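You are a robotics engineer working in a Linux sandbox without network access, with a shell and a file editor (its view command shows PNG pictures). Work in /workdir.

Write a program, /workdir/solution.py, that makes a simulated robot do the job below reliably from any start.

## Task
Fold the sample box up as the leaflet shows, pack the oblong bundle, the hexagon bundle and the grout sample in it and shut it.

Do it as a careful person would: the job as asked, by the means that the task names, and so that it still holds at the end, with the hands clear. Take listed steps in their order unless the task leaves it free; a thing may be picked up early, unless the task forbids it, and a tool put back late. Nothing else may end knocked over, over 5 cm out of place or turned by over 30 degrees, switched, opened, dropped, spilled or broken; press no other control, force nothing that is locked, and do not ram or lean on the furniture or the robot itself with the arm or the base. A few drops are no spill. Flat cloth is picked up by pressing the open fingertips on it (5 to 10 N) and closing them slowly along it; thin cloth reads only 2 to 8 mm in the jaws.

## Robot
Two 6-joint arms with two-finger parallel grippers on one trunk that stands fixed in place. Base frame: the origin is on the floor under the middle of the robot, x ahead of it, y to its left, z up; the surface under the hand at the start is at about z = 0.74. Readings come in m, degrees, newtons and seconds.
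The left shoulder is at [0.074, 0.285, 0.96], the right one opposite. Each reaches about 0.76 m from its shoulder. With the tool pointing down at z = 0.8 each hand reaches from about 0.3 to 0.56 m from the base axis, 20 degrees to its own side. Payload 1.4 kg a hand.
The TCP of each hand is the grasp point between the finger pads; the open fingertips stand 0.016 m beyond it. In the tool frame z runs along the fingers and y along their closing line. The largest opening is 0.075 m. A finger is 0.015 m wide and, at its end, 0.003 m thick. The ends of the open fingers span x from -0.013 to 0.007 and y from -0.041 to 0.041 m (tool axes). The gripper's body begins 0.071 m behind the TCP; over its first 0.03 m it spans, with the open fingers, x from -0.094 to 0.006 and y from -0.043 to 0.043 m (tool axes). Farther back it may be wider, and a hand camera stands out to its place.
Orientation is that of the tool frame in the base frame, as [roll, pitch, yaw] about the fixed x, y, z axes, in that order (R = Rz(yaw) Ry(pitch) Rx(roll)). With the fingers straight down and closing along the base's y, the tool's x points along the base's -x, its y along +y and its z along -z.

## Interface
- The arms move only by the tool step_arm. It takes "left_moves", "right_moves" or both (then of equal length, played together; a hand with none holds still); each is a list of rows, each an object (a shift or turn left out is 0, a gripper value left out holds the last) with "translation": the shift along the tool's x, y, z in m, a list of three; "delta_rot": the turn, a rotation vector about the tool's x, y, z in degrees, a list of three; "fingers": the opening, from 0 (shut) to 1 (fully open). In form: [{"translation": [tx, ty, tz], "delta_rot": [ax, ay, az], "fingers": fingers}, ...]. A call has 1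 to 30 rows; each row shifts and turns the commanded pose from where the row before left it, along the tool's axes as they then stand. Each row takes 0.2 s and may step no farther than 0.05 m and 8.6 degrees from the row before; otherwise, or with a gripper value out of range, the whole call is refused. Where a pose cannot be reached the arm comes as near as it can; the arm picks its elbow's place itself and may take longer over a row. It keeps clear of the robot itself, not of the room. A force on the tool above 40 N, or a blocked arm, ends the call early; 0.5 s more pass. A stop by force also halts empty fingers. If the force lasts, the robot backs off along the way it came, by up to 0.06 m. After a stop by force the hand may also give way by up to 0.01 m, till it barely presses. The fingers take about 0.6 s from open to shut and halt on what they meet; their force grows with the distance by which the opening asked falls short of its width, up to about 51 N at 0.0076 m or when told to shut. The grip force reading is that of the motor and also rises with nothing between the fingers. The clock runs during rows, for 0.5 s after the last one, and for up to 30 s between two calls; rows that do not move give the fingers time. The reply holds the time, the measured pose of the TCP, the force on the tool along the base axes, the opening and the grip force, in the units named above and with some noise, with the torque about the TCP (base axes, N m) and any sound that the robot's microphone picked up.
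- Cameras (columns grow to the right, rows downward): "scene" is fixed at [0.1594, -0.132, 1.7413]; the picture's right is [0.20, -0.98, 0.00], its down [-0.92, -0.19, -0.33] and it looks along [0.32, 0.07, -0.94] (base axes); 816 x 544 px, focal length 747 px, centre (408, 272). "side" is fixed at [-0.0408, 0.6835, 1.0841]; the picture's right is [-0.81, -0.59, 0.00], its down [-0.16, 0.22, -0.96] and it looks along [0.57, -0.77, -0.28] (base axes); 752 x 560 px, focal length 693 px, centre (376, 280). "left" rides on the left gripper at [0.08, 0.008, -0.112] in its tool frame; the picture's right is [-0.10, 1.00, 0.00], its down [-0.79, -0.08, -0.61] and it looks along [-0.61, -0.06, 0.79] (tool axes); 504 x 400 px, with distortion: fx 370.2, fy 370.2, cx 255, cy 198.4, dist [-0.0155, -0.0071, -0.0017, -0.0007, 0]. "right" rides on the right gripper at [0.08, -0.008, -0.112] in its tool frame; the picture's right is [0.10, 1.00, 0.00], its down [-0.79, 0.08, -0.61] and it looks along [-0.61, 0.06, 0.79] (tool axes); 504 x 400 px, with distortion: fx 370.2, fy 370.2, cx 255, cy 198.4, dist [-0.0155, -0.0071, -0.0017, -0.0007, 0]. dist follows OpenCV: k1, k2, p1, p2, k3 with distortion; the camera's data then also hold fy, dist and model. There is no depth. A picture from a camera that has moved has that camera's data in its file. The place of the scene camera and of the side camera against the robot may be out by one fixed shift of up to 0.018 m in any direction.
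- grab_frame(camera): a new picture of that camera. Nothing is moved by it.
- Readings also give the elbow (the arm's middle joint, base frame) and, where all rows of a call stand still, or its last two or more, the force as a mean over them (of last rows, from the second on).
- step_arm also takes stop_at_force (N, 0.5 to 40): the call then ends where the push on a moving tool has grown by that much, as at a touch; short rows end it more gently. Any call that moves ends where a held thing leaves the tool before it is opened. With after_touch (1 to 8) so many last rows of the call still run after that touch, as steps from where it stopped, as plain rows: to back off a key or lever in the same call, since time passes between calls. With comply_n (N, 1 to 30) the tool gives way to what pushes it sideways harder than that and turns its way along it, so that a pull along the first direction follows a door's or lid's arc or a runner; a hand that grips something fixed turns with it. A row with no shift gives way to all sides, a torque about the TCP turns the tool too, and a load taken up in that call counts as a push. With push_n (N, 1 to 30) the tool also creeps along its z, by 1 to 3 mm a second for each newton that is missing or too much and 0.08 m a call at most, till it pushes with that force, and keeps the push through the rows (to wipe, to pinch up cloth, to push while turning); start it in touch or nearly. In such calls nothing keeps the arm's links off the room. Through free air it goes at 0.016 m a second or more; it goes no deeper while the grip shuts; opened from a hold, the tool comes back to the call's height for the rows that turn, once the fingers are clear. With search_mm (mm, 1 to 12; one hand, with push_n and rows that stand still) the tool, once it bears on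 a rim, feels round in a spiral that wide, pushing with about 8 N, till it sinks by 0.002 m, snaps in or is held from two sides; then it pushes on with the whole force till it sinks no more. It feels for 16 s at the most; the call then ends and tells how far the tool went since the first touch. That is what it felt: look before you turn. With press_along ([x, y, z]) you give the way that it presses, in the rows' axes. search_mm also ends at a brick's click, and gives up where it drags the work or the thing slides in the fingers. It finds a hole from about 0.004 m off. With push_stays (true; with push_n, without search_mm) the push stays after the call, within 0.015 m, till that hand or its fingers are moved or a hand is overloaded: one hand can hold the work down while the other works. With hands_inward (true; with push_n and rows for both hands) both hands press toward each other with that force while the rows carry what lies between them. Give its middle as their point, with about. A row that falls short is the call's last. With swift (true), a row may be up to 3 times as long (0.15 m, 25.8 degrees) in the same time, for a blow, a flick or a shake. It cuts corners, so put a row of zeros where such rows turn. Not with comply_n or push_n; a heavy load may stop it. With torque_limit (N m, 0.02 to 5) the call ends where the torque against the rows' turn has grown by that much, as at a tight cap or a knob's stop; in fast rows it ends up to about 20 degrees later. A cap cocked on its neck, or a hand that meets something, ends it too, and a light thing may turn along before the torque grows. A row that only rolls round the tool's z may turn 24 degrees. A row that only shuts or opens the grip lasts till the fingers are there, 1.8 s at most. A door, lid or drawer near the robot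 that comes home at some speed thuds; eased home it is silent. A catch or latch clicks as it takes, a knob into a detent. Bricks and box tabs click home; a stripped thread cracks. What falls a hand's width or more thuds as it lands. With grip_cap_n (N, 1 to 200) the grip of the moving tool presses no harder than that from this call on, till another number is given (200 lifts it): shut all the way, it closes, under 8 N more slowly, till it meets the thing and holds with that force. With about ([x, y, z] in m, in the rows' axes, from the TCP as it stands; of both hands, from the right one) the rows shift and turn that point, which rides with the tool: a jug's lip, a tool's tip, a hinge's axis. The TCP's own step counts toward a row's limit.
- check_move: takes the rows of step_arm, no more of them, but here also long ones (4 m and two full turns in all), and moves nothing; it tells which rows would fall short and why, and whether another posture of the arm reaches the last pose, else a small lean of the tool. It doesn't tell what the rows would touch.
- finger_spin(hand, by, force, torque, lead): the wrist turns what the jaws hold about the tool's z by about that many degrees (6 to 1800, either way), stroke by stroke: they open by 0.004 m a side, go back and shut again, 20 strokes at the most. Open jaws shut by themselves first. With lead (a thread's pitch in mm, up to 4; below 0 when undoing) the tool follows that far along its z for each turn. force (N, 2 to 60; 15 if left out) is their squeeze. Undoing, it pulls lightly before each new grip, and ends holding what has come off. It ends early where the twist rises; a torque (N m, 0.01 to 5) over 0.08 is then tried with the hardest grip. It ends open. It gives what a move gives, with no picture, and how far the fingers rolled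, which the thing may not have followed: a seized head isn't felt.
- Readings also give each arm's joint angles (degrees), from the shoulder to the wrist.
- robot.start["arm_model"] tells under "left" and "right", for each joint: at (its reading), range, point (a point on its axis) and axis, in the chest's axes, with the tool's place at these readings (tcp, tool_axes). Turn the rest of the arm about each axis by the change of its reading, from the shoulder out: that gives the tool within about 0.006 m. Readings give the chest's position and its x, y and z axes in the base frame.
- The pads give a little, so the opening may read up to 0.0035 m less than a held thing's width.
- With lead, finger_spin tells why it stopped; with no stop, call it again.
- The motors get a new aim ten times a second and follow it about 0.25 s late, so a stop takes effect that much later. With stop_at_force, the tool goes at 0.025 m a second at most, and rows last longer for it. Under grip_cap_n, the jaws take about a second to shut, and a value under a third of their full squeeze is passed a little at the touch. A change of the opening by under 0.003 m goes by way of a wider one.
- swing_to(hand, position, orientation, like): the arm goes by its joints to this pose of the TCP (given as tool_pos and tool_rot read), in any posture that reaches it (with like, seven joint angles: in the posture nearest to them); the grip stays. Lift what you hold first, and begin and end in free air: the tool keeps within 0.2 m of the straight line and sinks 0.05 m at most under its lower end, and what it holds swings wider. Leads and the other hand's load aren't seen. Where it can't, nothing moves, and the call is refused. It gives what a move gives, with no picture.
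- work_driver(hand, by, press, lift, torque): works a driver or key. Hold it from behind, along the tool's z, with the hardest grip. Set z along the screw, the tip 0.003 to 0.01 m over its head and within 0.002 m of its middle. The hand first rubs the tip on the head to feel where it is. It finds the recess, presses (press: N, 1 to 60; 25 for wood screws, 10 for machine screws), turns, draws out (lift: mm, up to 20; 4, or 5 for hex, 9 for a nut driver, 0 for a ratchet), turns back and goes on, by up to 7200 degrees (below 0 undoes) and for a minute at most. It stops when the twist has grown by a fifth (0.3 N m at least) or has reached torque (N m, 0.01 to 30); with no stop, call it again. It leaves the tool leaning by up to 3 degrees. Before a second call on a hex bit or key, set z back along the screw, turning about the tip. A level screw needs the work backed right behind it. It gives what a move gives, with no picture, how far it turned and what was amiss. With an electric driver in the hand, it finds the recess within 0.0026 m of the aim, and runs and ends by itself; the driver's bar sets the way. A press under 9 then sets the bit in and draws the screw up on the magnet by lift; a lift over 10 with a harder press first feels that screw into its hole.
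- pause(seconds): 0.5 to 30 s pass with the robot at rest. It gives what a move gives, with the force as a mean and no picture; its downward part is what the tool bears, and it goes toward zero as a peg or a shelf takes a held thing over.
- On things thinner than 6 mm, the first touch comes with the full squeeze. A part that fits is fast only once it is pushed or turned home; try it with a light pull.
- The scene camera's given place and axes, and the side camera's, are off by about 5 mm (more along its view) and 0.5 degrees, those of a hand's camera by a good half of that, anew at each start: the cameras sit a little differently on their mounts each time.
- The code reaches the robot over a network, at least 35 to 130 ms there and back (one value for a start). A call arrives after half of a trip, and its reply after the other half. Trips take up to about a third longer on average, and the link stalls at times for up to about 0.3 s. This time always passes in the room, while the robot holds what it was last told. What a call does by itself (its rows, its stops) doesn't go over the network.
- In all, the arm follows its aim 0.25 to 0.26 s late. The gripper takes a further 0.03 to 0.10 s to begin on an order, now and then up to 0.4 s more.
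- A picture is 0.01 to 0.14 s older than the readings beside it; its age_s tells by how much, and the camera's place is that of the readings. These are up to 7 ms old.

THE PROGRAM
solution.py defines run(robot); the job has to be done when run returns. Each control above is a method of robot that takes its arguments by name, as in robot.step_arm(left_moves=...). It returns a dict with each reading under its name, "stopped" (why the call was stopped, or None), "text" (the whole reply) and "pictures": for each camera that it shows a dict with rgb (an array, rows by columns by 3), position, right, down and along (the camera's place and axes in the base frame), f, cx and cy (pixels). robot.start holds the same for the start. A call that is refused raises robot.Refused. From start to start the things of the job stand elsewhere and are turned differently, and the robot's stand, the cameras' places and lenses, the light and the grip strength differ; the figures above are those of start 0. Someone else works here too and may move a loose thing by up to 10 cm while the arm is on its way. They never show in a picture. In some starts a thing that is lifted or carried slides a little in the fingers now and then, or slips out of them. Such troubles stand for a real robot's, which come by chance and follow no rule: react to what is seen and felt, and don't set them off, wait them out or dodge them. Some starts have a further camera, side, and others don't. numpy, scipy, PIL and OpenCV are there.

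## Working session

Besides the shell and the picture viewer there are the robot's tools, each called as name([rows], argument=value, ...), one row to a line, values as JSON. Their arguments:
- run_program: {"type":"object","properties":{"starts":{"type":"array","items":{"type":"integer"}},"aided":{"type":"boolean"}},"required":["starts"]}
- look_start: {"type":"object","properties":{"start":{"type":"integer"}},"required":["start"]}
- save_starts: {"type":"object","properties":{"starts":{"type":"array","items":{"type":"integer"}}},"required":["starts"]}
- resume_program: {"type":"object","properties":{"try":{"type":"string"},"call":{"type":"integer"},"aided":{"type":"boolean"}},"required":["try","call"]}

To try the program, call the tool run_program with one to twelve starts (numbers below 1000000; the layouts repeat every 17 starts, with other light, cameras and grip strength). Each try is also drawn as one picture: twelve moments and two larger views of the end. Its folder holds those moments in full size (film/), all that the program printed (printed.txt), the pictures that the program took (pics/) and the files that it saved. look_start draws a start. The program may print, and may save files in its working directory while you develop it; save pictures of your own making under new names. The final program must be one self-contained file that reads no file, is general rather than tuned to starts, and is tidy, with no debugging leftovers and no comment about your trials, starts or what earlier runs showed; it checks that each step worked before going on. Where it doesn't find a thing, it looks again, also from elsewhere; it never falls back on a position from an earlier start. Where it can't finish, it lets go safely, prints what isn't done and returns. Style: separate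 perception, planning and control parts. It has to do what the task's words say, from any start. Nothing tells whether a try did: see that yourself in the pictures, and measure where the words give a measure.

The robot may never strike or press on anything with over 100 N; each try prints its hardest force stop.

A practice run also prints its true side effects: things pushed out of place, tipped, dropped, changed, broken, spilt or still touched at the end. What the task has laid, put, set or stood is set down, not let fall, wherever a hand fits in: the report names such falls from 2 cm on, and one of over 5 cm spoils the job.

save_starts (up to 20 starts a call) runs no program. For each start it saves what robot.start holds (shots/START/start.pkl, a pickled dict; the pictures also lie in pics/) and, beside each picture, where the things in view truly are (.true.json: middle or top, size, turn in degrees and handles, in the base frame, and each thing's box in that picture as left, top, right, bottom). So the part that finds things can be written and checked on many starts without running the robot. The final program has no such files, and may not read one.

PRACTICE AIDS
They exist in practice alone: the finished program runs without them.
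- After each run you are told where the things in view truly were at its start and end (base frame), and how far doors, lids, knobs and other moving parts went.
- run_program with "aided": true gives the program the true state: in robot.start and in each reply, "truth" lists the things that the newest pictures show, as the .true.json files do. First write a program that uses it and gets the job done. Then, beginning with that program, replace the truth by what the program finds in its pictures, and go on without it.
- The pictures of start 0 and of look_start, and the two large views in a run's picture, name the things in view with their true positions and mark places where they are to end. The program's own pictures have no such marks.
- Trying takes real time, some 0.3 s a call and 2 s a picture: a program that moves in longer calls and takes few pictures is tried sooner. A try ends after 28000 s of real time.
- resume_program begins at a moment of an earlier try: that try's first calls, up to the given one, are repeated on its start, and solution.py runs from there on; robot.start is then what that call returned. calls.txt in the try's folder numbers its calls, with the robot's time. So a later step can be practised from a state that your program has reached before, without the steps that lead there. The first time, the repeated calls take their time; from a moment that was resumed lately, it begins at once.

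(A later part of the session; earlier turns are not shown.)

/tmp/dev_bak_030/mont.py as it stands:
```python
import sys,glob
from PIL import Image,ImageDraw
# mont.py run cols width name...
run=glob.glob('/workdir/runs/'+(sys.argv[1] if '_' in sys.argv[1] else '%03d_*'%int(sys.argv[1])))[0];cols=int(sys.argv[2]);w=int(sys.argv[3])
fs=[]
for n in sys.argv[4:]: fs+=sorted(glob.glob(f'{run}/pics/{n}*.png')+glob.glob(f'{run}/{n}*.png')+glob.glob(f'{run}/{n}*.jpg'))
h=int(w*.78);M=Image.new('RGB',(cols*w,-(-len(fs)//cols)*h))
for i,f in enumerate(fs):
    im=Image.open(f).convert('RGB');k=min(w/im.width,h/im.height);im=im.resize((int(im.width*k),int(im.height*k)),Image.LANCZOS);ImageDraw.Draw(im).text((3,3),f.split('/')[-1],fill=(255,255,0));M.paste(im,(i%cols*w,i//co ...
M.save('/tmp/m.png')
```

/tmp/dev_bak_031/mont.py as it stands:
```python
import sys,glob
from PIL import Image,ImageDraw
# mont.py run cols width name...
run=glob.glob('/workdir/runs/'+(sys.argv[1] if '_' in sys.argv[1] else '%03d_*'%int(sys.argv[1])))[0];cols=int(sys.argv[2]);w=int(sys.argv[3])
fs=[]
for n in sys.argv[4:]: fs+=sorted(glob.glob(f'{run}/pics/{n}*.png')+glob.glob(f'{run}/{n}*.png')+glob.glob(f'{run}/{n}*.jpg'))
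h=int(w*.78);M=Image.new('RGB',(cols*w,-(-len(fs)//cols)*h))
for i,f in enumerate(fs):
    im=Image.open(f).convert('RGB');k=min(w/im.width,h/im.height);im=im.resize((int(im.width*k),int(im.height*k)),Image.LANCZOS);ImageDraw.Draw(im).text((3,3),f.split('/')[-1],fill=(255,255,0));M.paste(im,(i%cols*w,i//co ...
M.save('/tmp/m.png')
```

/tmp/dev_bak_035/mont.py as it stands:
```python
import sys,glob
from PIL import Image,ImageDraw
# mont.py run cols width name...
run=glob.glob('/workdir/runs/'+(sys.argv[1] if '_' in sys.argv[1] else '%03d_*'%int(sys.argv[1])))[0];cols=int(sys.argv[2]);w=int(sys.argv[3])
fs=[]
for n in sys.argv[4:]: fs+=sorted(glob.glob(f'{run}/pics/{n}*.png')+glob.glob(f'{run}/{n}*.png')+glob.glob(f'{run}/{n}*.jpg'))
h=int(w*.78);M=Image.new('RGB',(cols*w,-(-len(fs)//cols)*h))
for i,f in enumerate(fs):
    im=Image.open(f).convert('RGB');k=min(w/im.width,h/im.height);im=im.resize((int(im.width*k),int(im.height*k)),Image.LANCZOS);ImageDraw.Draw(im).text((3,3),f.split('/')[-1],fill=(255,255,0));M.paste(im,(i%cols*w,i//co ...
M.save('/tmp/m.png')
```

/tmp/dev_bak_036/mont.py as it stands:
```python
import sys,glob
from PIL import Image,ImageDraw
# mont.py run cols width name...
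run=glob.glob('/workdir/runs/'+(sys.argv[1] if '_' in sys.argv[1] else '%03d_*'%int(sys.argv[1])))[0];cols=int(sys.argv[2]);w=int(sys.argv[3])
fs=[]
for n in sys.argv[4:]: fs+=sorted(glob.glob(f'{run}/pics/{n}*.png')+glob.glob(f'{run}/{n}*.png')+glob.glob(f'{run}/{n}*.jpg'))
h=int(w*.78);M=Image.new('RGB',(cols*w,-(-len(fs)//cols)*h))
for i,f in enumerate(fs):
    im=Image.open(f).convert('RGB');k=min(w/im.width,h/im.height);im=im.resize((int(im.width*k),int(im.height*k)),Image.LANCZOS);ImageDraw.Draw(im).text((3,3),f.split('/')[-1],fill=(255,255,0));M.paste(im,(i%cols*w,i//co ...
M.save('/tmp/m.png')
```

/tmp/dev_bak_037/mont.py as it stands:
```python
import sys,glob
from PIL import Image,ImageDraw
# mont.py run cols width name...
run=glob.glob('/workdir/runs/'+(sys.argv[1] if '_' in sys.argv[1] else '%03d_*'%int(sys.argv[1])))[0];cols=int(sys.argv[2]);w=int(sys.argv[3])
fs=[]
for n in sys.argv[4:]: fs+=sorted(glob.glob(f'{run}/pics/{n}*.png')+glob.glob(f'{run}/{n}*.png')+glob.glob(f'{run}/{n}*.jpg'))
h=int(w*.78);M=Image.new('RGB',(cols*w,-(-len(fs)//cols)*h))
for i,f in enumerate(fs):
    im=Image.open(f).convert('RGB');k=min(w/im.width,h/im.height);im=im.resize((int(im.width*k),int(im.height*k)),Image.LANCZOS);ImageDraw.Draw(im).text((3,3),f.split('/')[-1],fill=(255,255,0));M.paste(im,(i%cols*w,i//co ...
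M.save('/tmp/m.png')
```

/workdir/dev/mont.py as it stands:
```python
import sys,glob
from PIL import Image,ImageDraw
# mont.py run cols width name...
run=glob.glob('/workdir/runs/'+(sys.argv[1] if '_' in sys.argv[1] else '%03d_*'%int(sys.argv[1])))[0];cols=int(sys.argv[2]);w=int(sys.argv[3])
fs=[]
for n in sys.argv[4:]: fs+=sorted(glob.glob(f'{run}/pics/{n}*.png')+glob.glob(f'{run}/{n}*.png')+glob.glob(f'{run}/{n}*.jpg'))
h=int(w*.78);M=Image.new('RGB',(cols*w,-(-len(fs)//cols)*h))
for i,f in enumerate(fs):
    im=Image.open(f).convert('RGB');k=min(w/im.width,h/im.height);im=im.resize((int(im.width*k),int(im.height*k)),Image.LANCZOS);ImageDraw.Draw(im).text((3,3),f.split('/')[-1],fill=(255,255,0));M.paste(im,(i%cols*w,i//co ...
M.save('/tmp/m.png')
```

```bash
cd /workdir; sed -n 288,500p dev/job.py
```

```text
        press = min(NIP_PRESS, rolled + 5)
        for nips in range(4):
            self.move(0.12, **{hand: stand(-3, OPEN, up=0.014)})
            self.rig.settle(hand)
            try:
                caught = nip(press)
            except Trouble as trouble:
                if "force" not in str(trouble):
                    raise
                caught, press = False, press - 4
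            self.move(0.1, {"grip_cap_n": 200}, **{hand: stand(10, OPEN, up=0.035, asked=OPEN)})
            self.gripping.discard(hand)
            self.expect({"top": 4} if crease == "front" else {}, 2)
            self.expect({fold.panel: 9 + 7 * caught}, 11)
            self.belief.loosen("box", [2, 2, 0.7])
            self.look(hand, other(hand))
            unsure = fold.panel in self.belief.unsure(5)
            if nips > 0 if unsure else not is_flat(self.belief.angles(), crease, 0.019 if crease == "front" else 0.013):
                break
        self.back_off(hand)
        self.review()

    def raise_edge(self, crease):
        self.arrange(crease, lambda scene: plan_lift(scene, crease)[0], 1.0)
        self.lift(crease)

    def take_hold(self, worker, holder, width=0.0):
        box = self.belief.box()
        self.travel({worker.hand: width, holder.hand: 0.0}, **{option.hand: box @ option.keys[0] for option in (worker, holder)})
        self.confirm(worker.hand, holder.hand)
        down = holder.keys[1]
        self.move(0.12, **{holder.hand: self.step(raised(down, 0.012)), worker.hand: self.step(worker.keys[0])})
        self.move(0.04, **{holder.hand: [self.step(raised(down, -0.003)), self.step(down, -HOLD_PRESS * Z)]})

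    def stroke(self, speed, worker, holder, steps, lax=False):
        """The worker goes through these steps, or with lax as far as it can; the holder bears most of their sideways push."""
        ways = {worker.hand: steps}
        if holder:
            held = self.rig.hands[holder.hand].last
            ways[holder.hand] = [Step(held.tool, step.force * [-0.75, -0.75, 0] + held.force[2] * Z) for step in steps]
        for _ in range(4):
            stop = self.rig.move(speed, **ways)
            if not stop or lax and "left the tool" not in stop:
                return
            if "left the tool" not in stop and "force on the tool" not in stop:
                break
            ways = {hand: way[-1:] for hand, way in ways.items()}
        raise Trouble("a move was stopped: " + stop)

    def drive(self, worker, holder, steps, along, stride=0.012, most=13.0, extra=NONE):
        """Work along the steps stride by stride, adding to their force whatever keeps the hand on its way."""
        hand, along = worker.hand, self.belief.box()[:3, :3] @ along
        points = np.array([apply(step.tool, step.at) for step in steps])
        moves = np.diff(points, axis=0)
        way = np.r_[0, np.cumsum(np.linalg.norm(moves, axis=1) + 1e-5)]
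        goal, off, stays = 0.0, 0.0, 0
        for _ in range(int(2.5 * way[-1] / stride) + 6):
            goal = min(goal + max(stride - 1.5 * max(off - 0.003, 0), 0.2 * stride), way[-1])
            i = min(np.searchsorted(way, goal, "right") - 1, len(moves) - 1)
            step = steps[i].toward(steps[i + 1], (goal - way[i]) / (way[i + 1] - way[i]))
            step.force = step.force + extra
            if np.linalg.norm(step.force) > most:
                if goal > 0.85 * way[-1]:
                    break
                raise Trouble("the card does not give")
            self.stroke(0.06, worker, holder, [step])
            miss = self.rig.miss(hand, step.at)
            miss -= along * np.clip(miss @ along, -0.01, 0.01)
            off, stays = np.linalg.norm(miss), stays + (goal == way[-1])
            self.trace(goal, way[-1], off, step, hand)
            if stays and off < 0.002 + 0.001 * stays:
                break
            extra = extra + 0.7 * self.rig.hands[hand].force_for(miss * max(1 - 0.0015 / off, 0))
            aside = extra - unit(moves[i] + 1e-9) * (unit(moves[i] + 1e-9) @ extra)
            extra = extra - aside * max(1 - 2.5 / (np.linalg.norm(aside) + 1e-9), 0)
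        return self.rig.hands[hand].last, extra

    def come_beside(self, worker, holder, first, away):
        """Bring the worker down a little away from its first step, gently where the table is near."""
        outside = shifted(first.tool, self.belief.box()[:3, :3] @ away)
        self.stroke(0.12, worker, holder, [Step(raised(outside, 0.014))])
        self.stroke(0.03, worker, holder, [Step(outside)])
        self.check("outside")
        self.stroke(0.05, worker, holder, [first])

    def sweep(self, fold, worker, holder, now, over, seconds, most):
        """Push the panel round to this angle, keep it there a while, and ease it back. Tells the angles it is left at."""
        axes, place, start = worker.keys[1][None, :3, :3], np.array([worker.made_of]), now[fold.crease]
        depth = min(fold.depth, fold.corner(now, 0.0)[2] - 0.001)
        states = fold.states(now, over, int((over - start) / 9) + 2)
        steps = [self.step(tool_poses(axes, fold.tips(axes, state, place, depth))[0], fold.push(state, start, fold.ramp(axes)[0]))
                 for state in states]
        steps[0].force = self.belief.box()[:3, :3] @ (-2.0 * fold.outward - 0.5 * Z)
        self.come_beside(worker, holder, steps[0], fold.berth(now)[0] * fold.outward)
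        last, _ = self.drive(worker, holder, steps, fold.along, most=most)
        self.check("over")
        if seconds:
            self.rig.wait(seconds)
        rest = max(start, 0.58 * over - 7)
        eased = [i for i in range(len(states) - 2, -1, -1) if states[i + 1][fold.crease] > rest - 7]
        self.stroke(0.08, worker, holder, [Step(steps[i].tool, unit(steps[i].force + 1e-9) * np.linalg.norm(last.force) *
                                                0.8 * (i - eased[-1]) / len(eased)) for i in eased])
        return {**now, fold.crease: rest}

    def let_go(self, worker, holder):
        if self.back_off(worker.hand) or self.back_off(holder.hand):
            self.back_off(*HANDS)
        self.belief.loosen("box", [3, 3, 1])

    def fold(self, crease, over, seconds, most=11.5):
        fold = FOLDS[crease]
        self.arrange(crease, lambda scene: folding_cost(scene, crease, over), 2.0)
        for _ in range(2):
            if is_flat(self.belief.angles(), crease):
                self.lift(crease)
                self.whim += is_flat(self.belief.angles(), crease)
        now = self.belief.angles()
        if is_flat(now, crease):
            raise Trouble("its edge did not come up")
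        cost, worker, holder = plan_fold(self.asking(), crease, fold.states(now, over, 5))
        self.report(crease, cost, worker, holder)
        if worker is None:
            raise Trouble("no way to reach the " + crease)
        self.take_hold(worker, holder)
        now = self.belief.angles()
        if fold.corner(now, 0.0)[2] < fold.depth + 0.004 and over > 90:
            now = self.sweep(fold, worker, holder, now, 62, 0, most)
        self.expect({crease: self.sweep(fold, worker, holder, now, over, seconds, most)[crease]}, 9)
        for name in fold.family[1:]:
            angle, spread = (-22, 14) if name.endswith(" ear") else (now[name], 8 if name == "inner" else 3.5)
            self.expect({name: angle}, spread)
        self.let_go(worker, holder)
        self.inspect()

    def turn_ear(self, ear):
        """Pinch an ear, turn it as far as the wrist goes, and leave its side upright."""
        self.arrange(ear, lambda scene: plan_ear(scene, ear)[0], 1.5)
        cost, worker, holder, lead, goal = plan_ear(self.asking(), ear)
        self.report(ear + " %d lead %d" % (goal, lead), cost, worker, holder)
        if worker is None:
            raise Trouble("no way to reach the " + ear)
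        self.take_hold(worker, holder, ear_jaws(lead))
        (axes, spot), first = worker.made_of, self.belief.angle(ear) + lead
        self.shut_on(worker)
        held = lambda state, moment=0.0: self.step(pinching(axes, panel_frames(state)[ear], spot), moment * panel_frames(state)[ear][:3, 2])
        self.stroke(0.12, worker, holder, [held(state, 1.0) for state in ear_states(ear, first, goal, 12)[1:]])
        self.check("turned")
        self.rig.wait(7)
        rest = {ear: 0.6 * goal - 1, PANELS[ear][0]: 90}
        self.stroke(0.12, worker, holder, [held({**rest, ear: (goal + rest[ear]) / 2}), held(rest)])
        self.check("back")
        self.open_off(worker.hand)
        self.expect({ear: rest[ear]}, 4)
        self.belief.loosen(PANELS[ear][0], 2)
        self.let_go(worker, holder)
        self.look(worker.hand, holder.hand)
        self.review()

    def lift_lid(self):
        """Pinch the flap and lift the lid by it, till the back wall's crease stays bent."""
        self.arrange("lid", lambda scene: plan_lid_lift(scene)[0], 1.6)
        cost, worker, holder = plan_lid_lift(self.asking())
        self.report("lid lift", cost, worker, holder)
        if worker is None:
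            raise Trouble("no way to lift the lid")
        self.take_hold(worker, holder, JAWS)
        (axes, spot), states = worker.made_of, lifting_states(self.belief.angles(), 9)
        self.shut_on(worker)
        steps = [self.step(pinching(axes, panel_frames(state)["flap"], spot), 1.2 * panel_frames(state)["lid"][:3, 2]) for state in states]
        self.stroke(0.1, worker, holder, steps[1:])
        self.check("lifted")
        self.rig.wait(2)
        self.stroke(0.1, worker, holder, [Step(step.tool) for step in steps[-2:2:-1]])
        self.open_off(worker.hand)
        self.expect({"back": 18, "lid": 2, "flap": self.belief.angle("flap")}, 5.5)
        self.let_go(worker, holder)
        self.inspect()

    def fold_back(self):
        """Fold the back wall up; an ear that stands out stops it, so after a vain try such ears are turned in again."""
        for ear in ("near back ear", "far back ear"):
            if self.whim and self.belief.angle("back") < 22 and self.belief.angle(ear) < 85:
                self.turn_ear(ear)
        self.fold("back", 82, 8)

    def raise_lid(self):
        """Push the lid up from behind till it stays standing."""
        self.arrange("shut", shutting_cost, 1.8)
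        fold, (cost, worker) = FOLDS["back"], plan_raise(self.scene())
        self.report("raise", cost, worker, None)
        if worker is None:
            raise Trouble("no way to raise the lid")
        self.go_alone(worker, 0.0, 0.1 * Y)
        axes, place, now = worker.keys[1][None, :3, :3], np.array([worker.made_of]), self.belief.angles()
        at = lambda state, force=NONE: self.step(tool_poses(axes, fold.tips(axes, state, place, fold.depth))[0], force)
        steps = [at(state, fold.push(state, now["back"], 90)) for state in raising_states(now, 5)]
        self.come_beside(worker, None, steps[0], fold.berth(now)[0] * fold.outward)
        self.drive(worker, None, steps, X, 0.015, 12)
        self.check("over")
        self.rig.wait(6)
        self.stroke(0.08, worker, None, [at({**now, "back": back, "lid": lid}) for back, lid in ((78, 33), (62, 24), (48, 12))])
        self.back_off(worker.hand, least=0.05)
        self.expect(RAISED, 7)
        self.belief.loosen("box", [4, 4, 1.5])
        self.inspect()

    def tuck(self):
        """Pull the lid over, tuck its flap in behind the front wall and press the lid home; the flap's spring keeps it shut."""
        self.arrange("shut", lambda scene: plan_tuck(scene)[0], 2.0)
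        cost, worker, holder = plan_tuck(self.asking())
        self.report("tuck", cost, worker, holder)
        if worker is None:
            raise Trouble("no way to shut the lid")
```

```bash
cd /workdir; python3 dev/mont.py 047_start110 3 500 1032_r 1033_l 1034_s 1047_r 1048_l 1049_s 1077_l 1078_r 1079_s 1083_l 1084_r 1085_s
```

```text
(no output)
```

View /tmp/m.png

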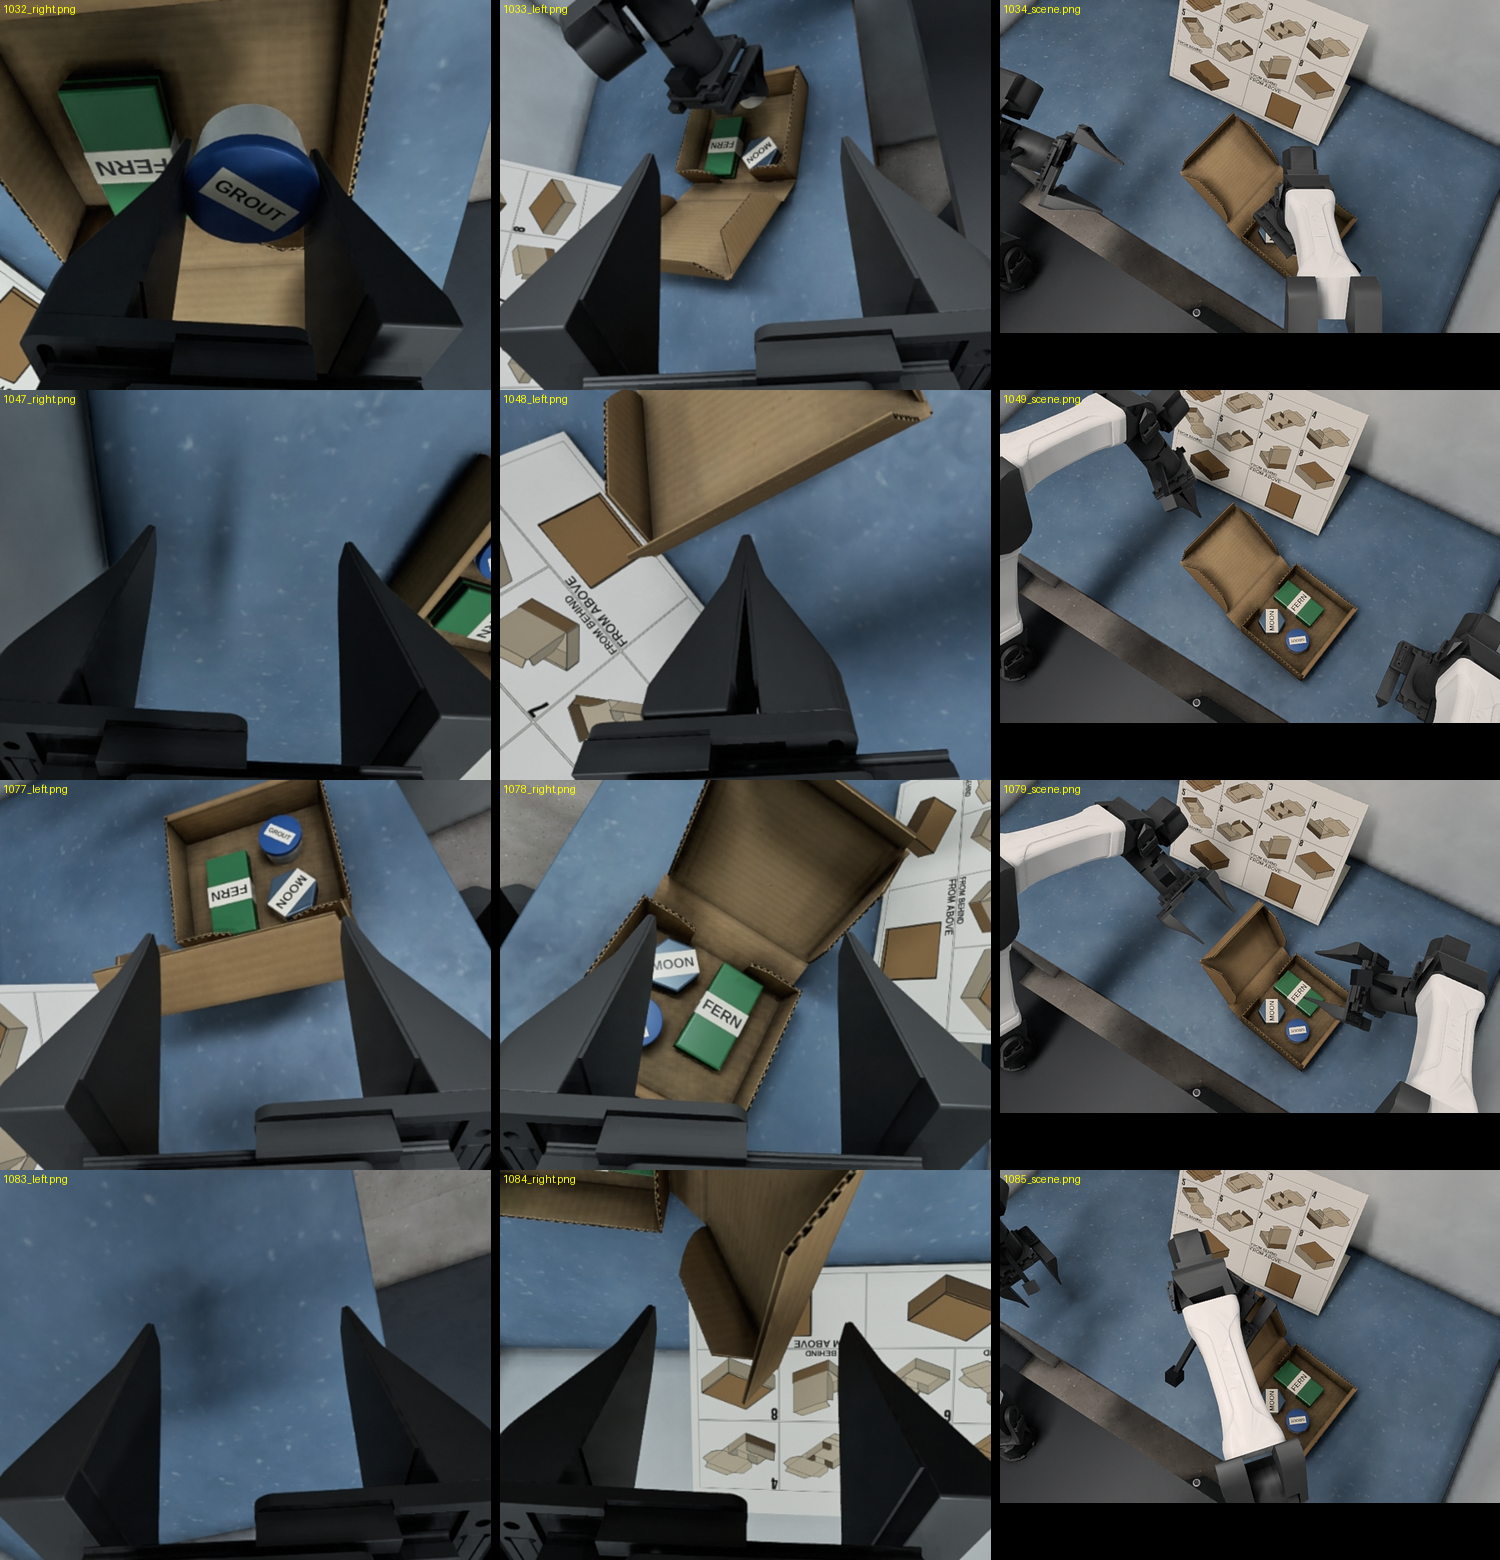

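```bash
cd /workdir; python3 dev/mont.py 047_start110 3 500 1106_l 1107_r 1108_s 1123_l 1124_r 1125_s 1128_l 1129_r 1130_s 1160_l 1161_r 1162_s
```

```text
(no output)
```

View /tmp/m.png

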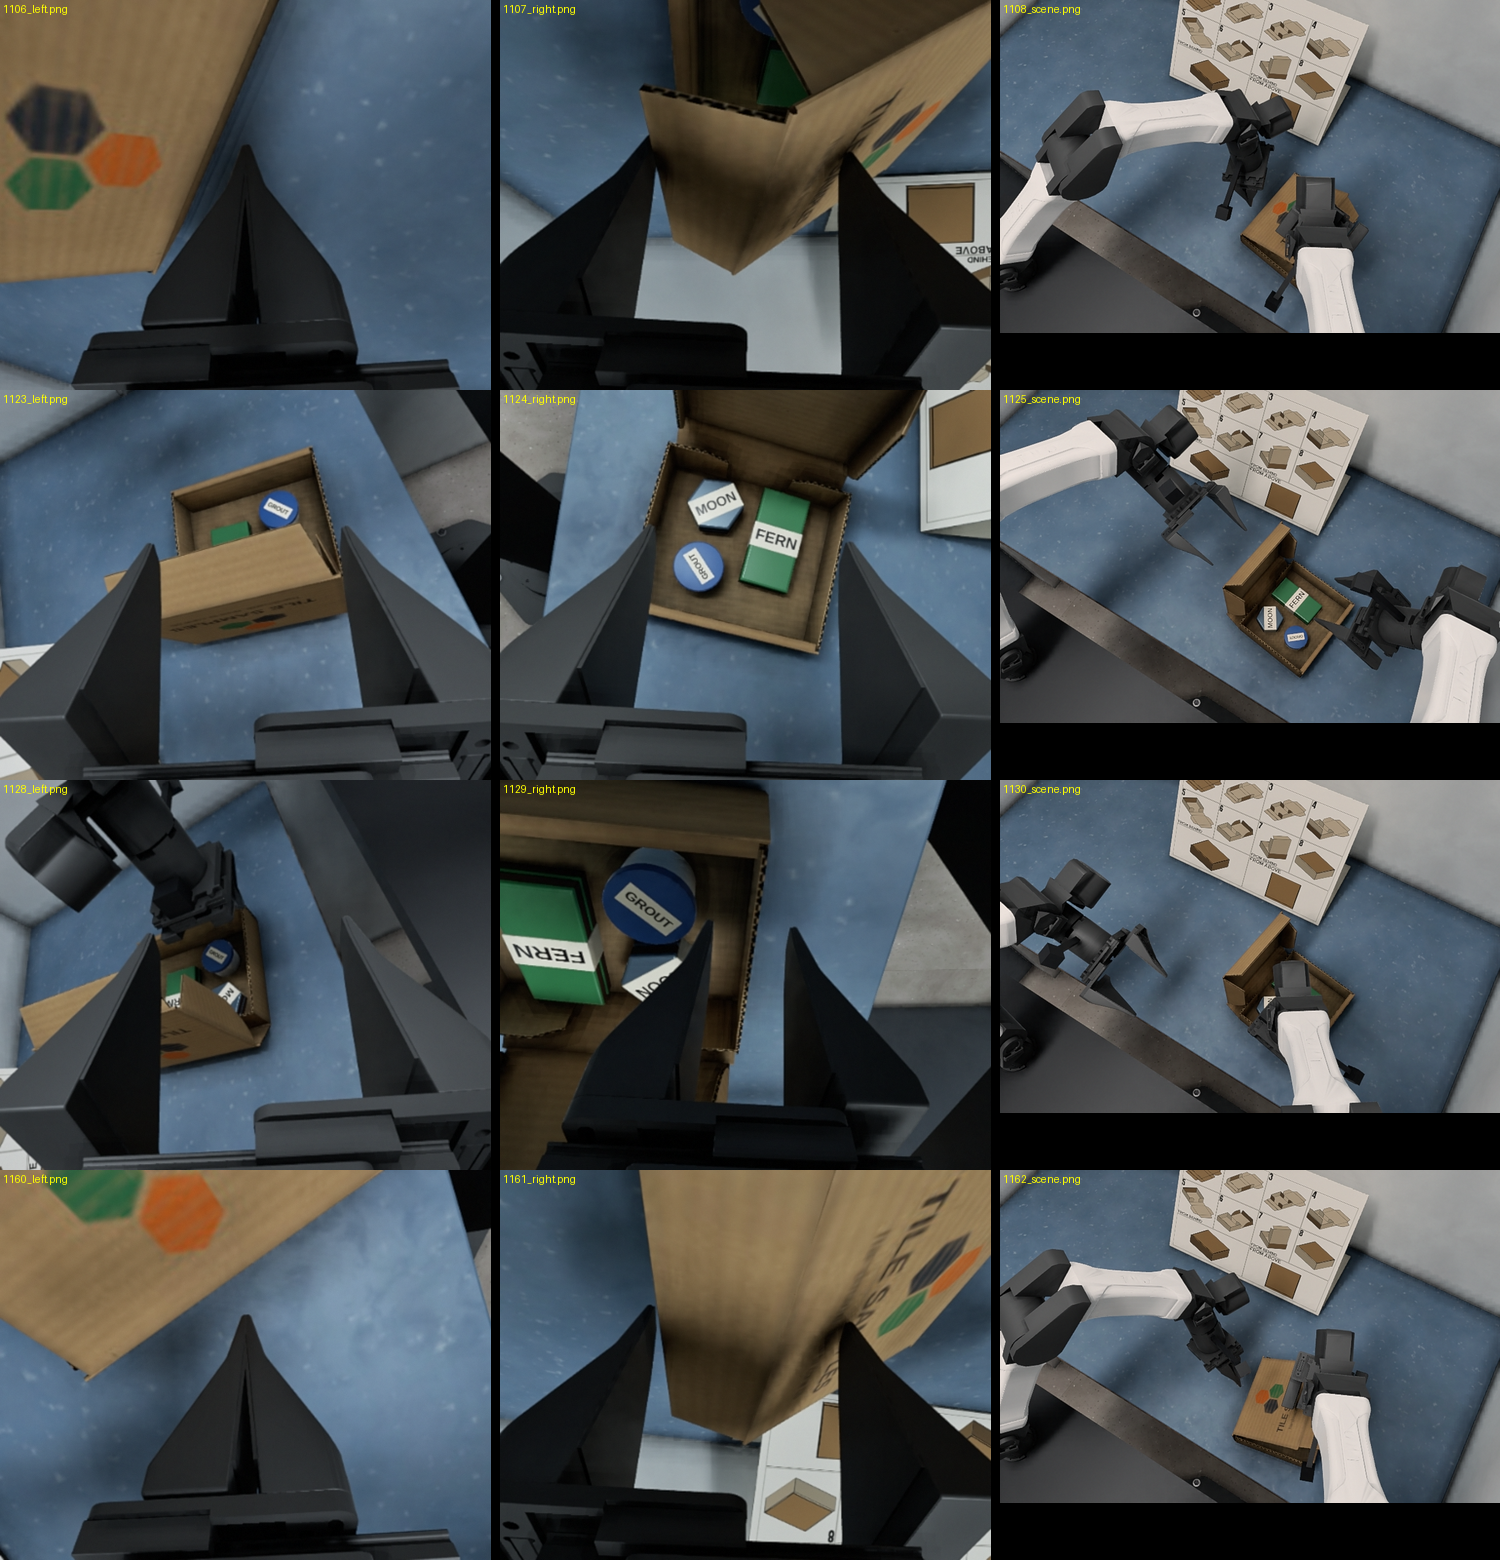

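```bash
cd /workdir; grep -n "^def \|^class \|^[A-Z_, ]* = " dev/plan.py; awk '/^RAISED|^def raising_states/{p=1} p{print} /^def shutting_cost/{c=1} c&&/^$/{exit}' dev/plan.py; cat dev/model.py | head -60
```

```text
5:BASES = {"left": np.array([0.06, 0.3, 0.92]), "right": np.array([0.06, -0.3, 0.92])}
6:FINGER_BALLS = len(finger_balls(0))
7:HAND_BALLS = FINGER_BALLS + len(BODY)
10:def block(frame, low, high):
16:TRUNK = block(np.eye(4), (-0.1, -0.45, 0), (0.172, 0.45, 0.895))
19:def gaps(balls, solids):
31:def ball_gaps(sets, others):
38:def shortfall(value, least, ample):
43:def is_inside(box, frame):
47:class Scene:
113:class Option:
121:def orientations(tilts, turns=16):
128:def tool_poses(axes, tips, tip=(0, 0, TIP)):
130:    T = np.zeros((*np.broadcast_shapes(axes.shape[:-2], tips.shape[:-1]), 4, 4))
135:def raised(tools, by):
139:def strain_cost(scene, hand, tools, press):
150:def options(scene, keys, checks, cost, made_of, hands=HANDS, count=12, tried=260, presses=()):
181:def unlike(cost, marks, count, apart):
189:def best_alone(found):
193:def best_pair(scene, workers, holders, extra):
214:HOVER, JAWS = 0.085, 0.03
215:DRAG_PRESS, HOLD_PRESS, ROLL_PRESS, NIP_PRESS = 14.0, 18.0, 26.0, 27.0
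218:SHUT_FINGERS = np.vstack([np.column_stack([x, side * y, -_up]) for side in (-1, 1)
220:LEANS = orientations((0, 8, 16, 24, 32, 40))
221:HOLDS = orientations((0, 12, 24, 36, 45), 12)
224:def tilt_of(axes):
228:def leading(axes, way, up):
236:class Fold:
303:FOLDS = {"flap": Fold("flap", "flap", (0, FLAP_END), (0, 1), (-0.045, 0, 0.045)),
314:def holders(scene, spots, states, workers):
333:def straddling(axes, outward, inner_tips, roll, width):
340:def plan_lift(scene, crease):
363:def grid(us, vs):
367:def pushers(scene, fold, states):
381:def plan_fold(scene, crease, states):
395:def is_flat(angles, crease, least=0.0115):
400:def folding_cost(scene, crease, over):
406:def pinching(axes, frame, spot):
411:def plan_pinch(scene, crease, states, jaws=JAWS, twist=np.eye(4), shifts=(), pitches=range(-36, 37, 9), count=12):
426:def ear_states(ear, first, goal, count):
431:def plan_ear(scene, ear):
447:def ear_jaws(lead):
451:def standing_walls(angles):
455:def draggers(scene, shifts):
468:def plan_slide(scene, goal):
476:def lifting_states(now, count):
482:def plan_lid_lift(scene):
490:RAISED, LOWERED = {"back": 56, "lid": 24}, {"back": 90, "lid": 58}
491:TUCK_REACH, TUCK_GRIP, TUCKED = 0.033, 0.028, 116
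494:def raising_states(now, count):
500:def plan_raise(scene):
504:def tuck_stations(level, place, start):
533:def plan_tuck(scene):
555:def shutting_cost(scene):
559:LATCHED = {"front": 89.5, "top": 89, "inner": 90}
560:STAYS_UP, ROLL_LEAN, ROLL_REACH, RAIL = 78, 22, 0.03, np.array([-0.09, 0, -0.07])
561:PRESSING = ((65, 14, 12), (80, 18, 13), (90, 22, 14), (90, 45, 15), (90, 68, 17))
563:TUCKING = (((89, 85, 20), 22, 0.014, 0), ((89, 85, 36), 22, 0.006, 0.15), ((89, 84, 50), 20, 0.001, 0.37),
567:def roll_stations(level, place, start):
604:def bearing(level, place):
610:def plan_roll(scene):
635:STANDS = np.array([(x, y, yaw) for x in np.arange(0.29, 0.48, 0.02) for y in np.arange(-0.16, 0.21, 0.03)
637:STAND_SCALE, DRAG_TURN = np.array([1.6, 1.0, 0.0035]), 10
639:HANDY = {
658:def standing(stands):
663:def stand_of(box):
667:def free_slides(scene, goals):
686:def plan_stand(scene, work, cost_of, good, tried=16):
707:GRIP_TURNS = {"oblong bundle": 2, "hexagon bundle": 6, "grout sample": 18}
708:SLOT_V = {"oblong bundle": 0.01, "hexagon bundle": 0.04, "grout sample": -0.023}
709:WORK_MIDDLE = np.array([0.38, 0.0])
712:def grasps(name):
726:def drawn_back(tools):
730:def plan_carry(scene, name, goals, dear, height):
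748:def plan_parking(scene, name, aside=3.0):
766:def plan_packing(scene, name):
778:IN_SIGHT = unit([0, -0.15, 1])
779:OUTLOOKS = np.array([turn(Z, azimuth) @ turn(Y, elevation) @ aim(X, -Y) @ turn(Z, roll) for azimuth in range(0, 360, 15)
783:def plan_watch(scene, hand, mount, target, now, avoid=None, tried=(), distance=0.33):
814:def plan_travel(scene, now, goals, widths, random):
RAISED, LOWERED = {"back": 56, "lid": 24}, {"back": 90, "lid": 58}
TUCK_REACH, TUCK_GRIP, TUCKED = 0.033, 0.028, 116


def raising_states(now, count):
    """The back wall comes upright, and the lid is bent on till it will stay standing."""
    first = FOLDS["back"].states(now, 90, count)
    return first + [{**first[-1], "lid": angle} for angle in np.linspace(first[-1]["lid"], 40, count)[1:]]


def plan_raise(scene):
    return best_alone(pushers(scene, FOLDS["back"], raising_states(scene.angles, 2)))


def tuck_stations(level, place, start):
    """Three lists of stations (poses, opening, force, creases) for an open hand astride the flap's crease: its rear finger
    pulls the lid over, its fore finger bends the flap in behind the front wall, and the rear one presses the lid home."""

    def station(angles, fore=None, bending=False):
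        state = {**start, **angles}
        frames = panel_frames(state)
        corner, rear = apply(frames["lid"], [(0, FLAP_V, 0), (0, FLAP_V - TUCK_REACH, 0)])
        rear[1], force = max(rear[1], corner[1]), 1.4 * frames["lid"][:3, 2]
        if bending:
            fore = apply(frames["flap"], [0, FLAP_V + TUCK_GRIP, 0])
            force = force + 0.6 * frames["flap"][:3, 2] * crease_moment("flap", state["flap"], start["flap"]) / TUCK_GRIP
        line = OPEN * Y if fore is None else rear - fore
        width, lean = np.linalg.norm(line), np.degrees(np.arctan2(line[2], line[1]))
        return straddling(level, -Y, rear + np.outer(place, X), -lean, width), width, force, state

    tucked = start["lid"] > 74 and start["back"] > 74
    press = [station({"back": 90, "lid": lid, "flap": 92}, np.array([0, v, z])) for lid, v, z in
             ((80, -0.085, 0.061), (85, -0.1, 0.062), (91, -0.1, 0.056))]
    if tucked:
        return [station({}), station({"back": 89})], [], press
    bent = max(start["lid"], min(start["lid"] + 6, LOWERED["lid"]))
    pull = [station({"back": start["back"] + share * (90 - start["back"]), "lid": start["lid"] + share * (bent - start["lid"])})
            for share in np.linspace(0, 1, 5)]
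    pull += [station({"back": 90, "lid": lid}) for lid in np.linspace(bent, LOWERED["lid"], 5)[1:]]
    tuck = [station({**LOWERED, "flap": flap}, bending=True) for flap in np.linspace(start["flap"] - 8, TUCKED, 6)]
    return pull, tuck + [station({"back": 90, "lid": lid, "flap": TUCKED}, bending=True) for lid in (65, 72, 78)], press


def plan_tuck(scene):
    """A worker that shuts the lid with its flap tucked in, and a holder that backs the box meanwhile."""
    stances = [(s, pitch, place) for s in (-1, 1) for pitch in range(-28, 29, 7) for place in (-0.03, 0, 0.03)]
    level = np.array([aim(-Z, s * X) @ turn(Y, pitch) for s, pitch, _ in stances])
    place = np.array([place for *_, place in stances])
    pull, tuck, press = tuck_stations(level, place, scene.angles)
    stations = [pull[0], pull[0], pull[len(pull) // 2], pull[-1], (tuck or press)[-1], press[-1]]
    keys = np.stack([tools for tools, *_ in stations], 1)
    keys[:, :2, :3, 3] += [(0, 0.006, 0.065), (0, 0.006, 0)]
    checks = [(OPEN, None, ())] + [(width, state, ("lid", "flap", "near wing", "far wing", *CHAIN)) for _, width, _, state in stations[1:]]
    workers = options(scene, keys, checks, (tilt_of(level) / 50) ** 2 + 6 * np.abs(place), list(zip(level, place)))
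    for worker in workers:
        worker.commands, worker.balls = worker.keys[3:], worker.balls[len(worker.balls) // 2:]
    wall, lowered = Fold("back", "back", (0, LID_V), (0, 1), (-0.03, 0, 0.03)), scene.but(angles={**scene.angles, **LOWERED})
    axes, place = np.repeat(HOLDS, len(wall.places), 0), np.tile(wall.places, len(HOLDS))
    against = tool_poses(axes, wall.on_face(axes, lowered.angles, place, 0.016))
    apart = shifted(against, 0.014 * Y)
    checks = [(0, None, ()), (0, None, ()), (0, None, ("back", "lid", "near back ear", "far back ear", "near wing", "far wing"))]
    stops = options(lowered, np.stack([raised(apart, 0.05), apart, against], 1), checks, (tilt_of(axes) / 60) ** 2, place, count=60)
    return best_pair(scene, workers, stops, lambda worker, holder: 25 * abs(holder.made_of - worker.made_of[1]))


def shutting_cost(scene):
    return plan_raise(scene)[0] + plan_tuck(scene.but(angles={**scene.angles, **RAISED}))[0]



# ----------------------------------------------------------------------------- the box
# Box frame: origin on the table under the middle of the floor, u across, v toward the lid.

CARD, SIDES = 0.003, ("near", "far")
HALF_U, HALF_V, WALL = 0.0915, 0.0815, 0.051
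EAR_V, EAR_END = 0.078, 0.136
TOP_V, INNER_V, INNER_END, TAB_END = -0.1325, -0.1395, -0.189, -0.192
LID_V, FLAP_V, FLAP_END = 0.1325, 0.2855, 0.3285
WING_U, WING_END = 0.0875, 0.1305


def _mirror(points, su=1, sv=1):
    points = np.array(points, float) * [su, sv]
    return points if su * sv > 0 else points[::-1]


def _symmetric(half):
    return np.vstack([half, _mirror(half, -1)])


def _panels():
    """name: (parent, point on the crease, crease axis, outline in the flat blank, anticlockwise)."""
    edge = HALF_U + WALL
    side = [(HALF_U, -EAR_V), (edge, -EAR_V), (edge, EAR_V), (HALF_U, EAR_V)]
    ear = [(0.0945, EAR_V), (0.141, EAR_V), (0.141, 0.116), (0.1315, EAR_END), (0.0945, EAR_END)]
    wing = [(WING_U, 0.1385), (0.0985, 0.1415), (0.1095, 0.1505), (0.1205, 0.1655), (WING_END, 0.1865),
            (WING_END, 0.2625), (WING_U, 0.2795)]
    inner = [(0.034, INNER_END), (0.034, TAB_END), (0.067, TAB_END), (0.067, INNER_END), (0.0875, INNER_END),
             (0.089, INNER_V)]
    panels = {
        "floor": (None, (0, 0), Z, _symmetric([(HALF_U, -HALF_V), (HALF_U, HALF_V)])),
        "front": ("floor", (0, -HALF_V), -X, _symmetric([(HALF_U, TOP_V), (HALF_U, -HALF_V)])),
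        "top": ("front", (0, TOP_V), -X, _symmetric([(0.089, INNER_V), (0.089, TOP_V)])),
        "inner": ("top", (0, INNER_V), -X, _symmetric(inner)),
        "back": ("floor", (0, HALF_V), X, _symmetric([(HALF_U, HALF_V), (HALF_U, LID_V)])),
        "lid": ("back", (0, LID_V), X, _symmetric([(WING_U, LID_V), (WING_U, FLAP_V)])),
        "flap": ("lid", (0, FLAP_V), X, _symmetric([(0.0815, FLAP_V), (0.0715, FLAP_END)])),
    }
    for name, s in (("near", -1), ("far", 1)):
        panels[name] = ("floor", (s * HALF_U, 0), -s * Y, _mirror(side, s))
        panels[name + " front ear"] = (name, (0, -EAR_V), -X, _mirror(ear, s, -1))
        panels[name + " back ear"] = (name, (0, EAR_V), X, _mirror(ear, s))
        panels[name + " wing"] = ("lid", (s * WING_U, 0), -s * Y, _mirror(wing, s))
    return panels


PANELS = _panels()
CREASES = [name for name in PANELS if name != "floor"]
SLOTS = [_mirror([(0.0325, -0.0732), (0.070, -0.0732), (0.070, -0.078), (0.0325, -0.078)], s) for s in (-1, 1)]


def _twist(point, axis):
    rates = np.zeros((4, 4))
    rates[:3, :3], rates[:3, 3] = np.cross(np.eye(3), axis), np.cross([*point, CARD / 2], axis)
    return rates


TWISTS = {name: _twist(point, axis) for name, (_, point, axis, _) in PANELS.items()}
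```

```bash
cd /workdir; python3 dev/mont.py 047_start110 3 500 1143_l 1144_r 1145_s 1182_l 1183_r 1184_s 1205_l 1206_r 1207_s 1234_l 1235_r 1236_s; ls runs/047_start110/film; sed -n 1135,1260p runs/047_start110/calls.txt | awk '{printf "%s:%s:%s ", $1,$2,substr($4,1,1)}'
```

```text
00_0s.png
01_328s.png
02_614s.png
03_739s.png
04_871s.png
05_990s.png
06_1141s.png
07_1210s.png
08_1296s.png
09_1322s.png
10_1384s.png
11_1430s.png
1135:1348.8:s 1136:1350.1:s 1137:1350.8:s 1138:1351.6:s 1139:1352.4:s 1140:1353.7:s 1141:1354.4:s 1142:1356.6:s 1143:1356.8:c 1144:1360.6:s 1145:1360.6:g 1146:1360.7:g 1147:1360.7:g 1148:1363.2:c 1149:1363.3:c 1150:1368.1:s 1151:1368.2:g 1152:1368.2:g 1153:1368.3:g 1154:1370.1:s 1155:1371.1:s 1156:1372.0:s 1157:1372.9:s 1158:1373.9:s 1159:1374.8:s 1160:1375.8:s 1161:1376.7:s 1162:1377.7:s 1163:1378.6:s 1164:1379.6:s 1165:1380.3:s 1166:1380.4:c 1167:1383.8:s 1168:1383.8:g 1169:1383.9:g 1170:1384.0:g 1171:1385.5:s 1172:1386.7:s 1173:1388.5:s 1174:1389.4:s 1175:1390.2:s 1176:1390.9:s 1177:1391.7:s 1178:1393.0:s 1179:1393.7:s 1180:1394.5:s 1181:1395.2:s 1182:1396.0:s 1183:1396.7:s 1184:1397.5:s 1185:1398.2:s 1186:1399.0:s 1187:1399.8:s 1188:1400.5:s 1189:1401.8:s 1190:1402.5:s 1191:1403.3:s 1192:1404.1:s 1193:1404.9:s 1194:1407.3:s 1195:1407.4:c 1196:1411.2:s 1197:1411.2:g 1198:1411.3:g 1199:1411.3:g 1200:1417.2:s 1201:1417.3:c 1202:1418.9:s 1203:1418.9:g 1204:1419.0:g 1205:1419.0:g 1206:1425.1:s 1207:1425.2:c 1208:1426.0:s 1209:1426.0:g 1210:1426.1:g 1211:1426.1:g 1212:1429.8:s 
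```

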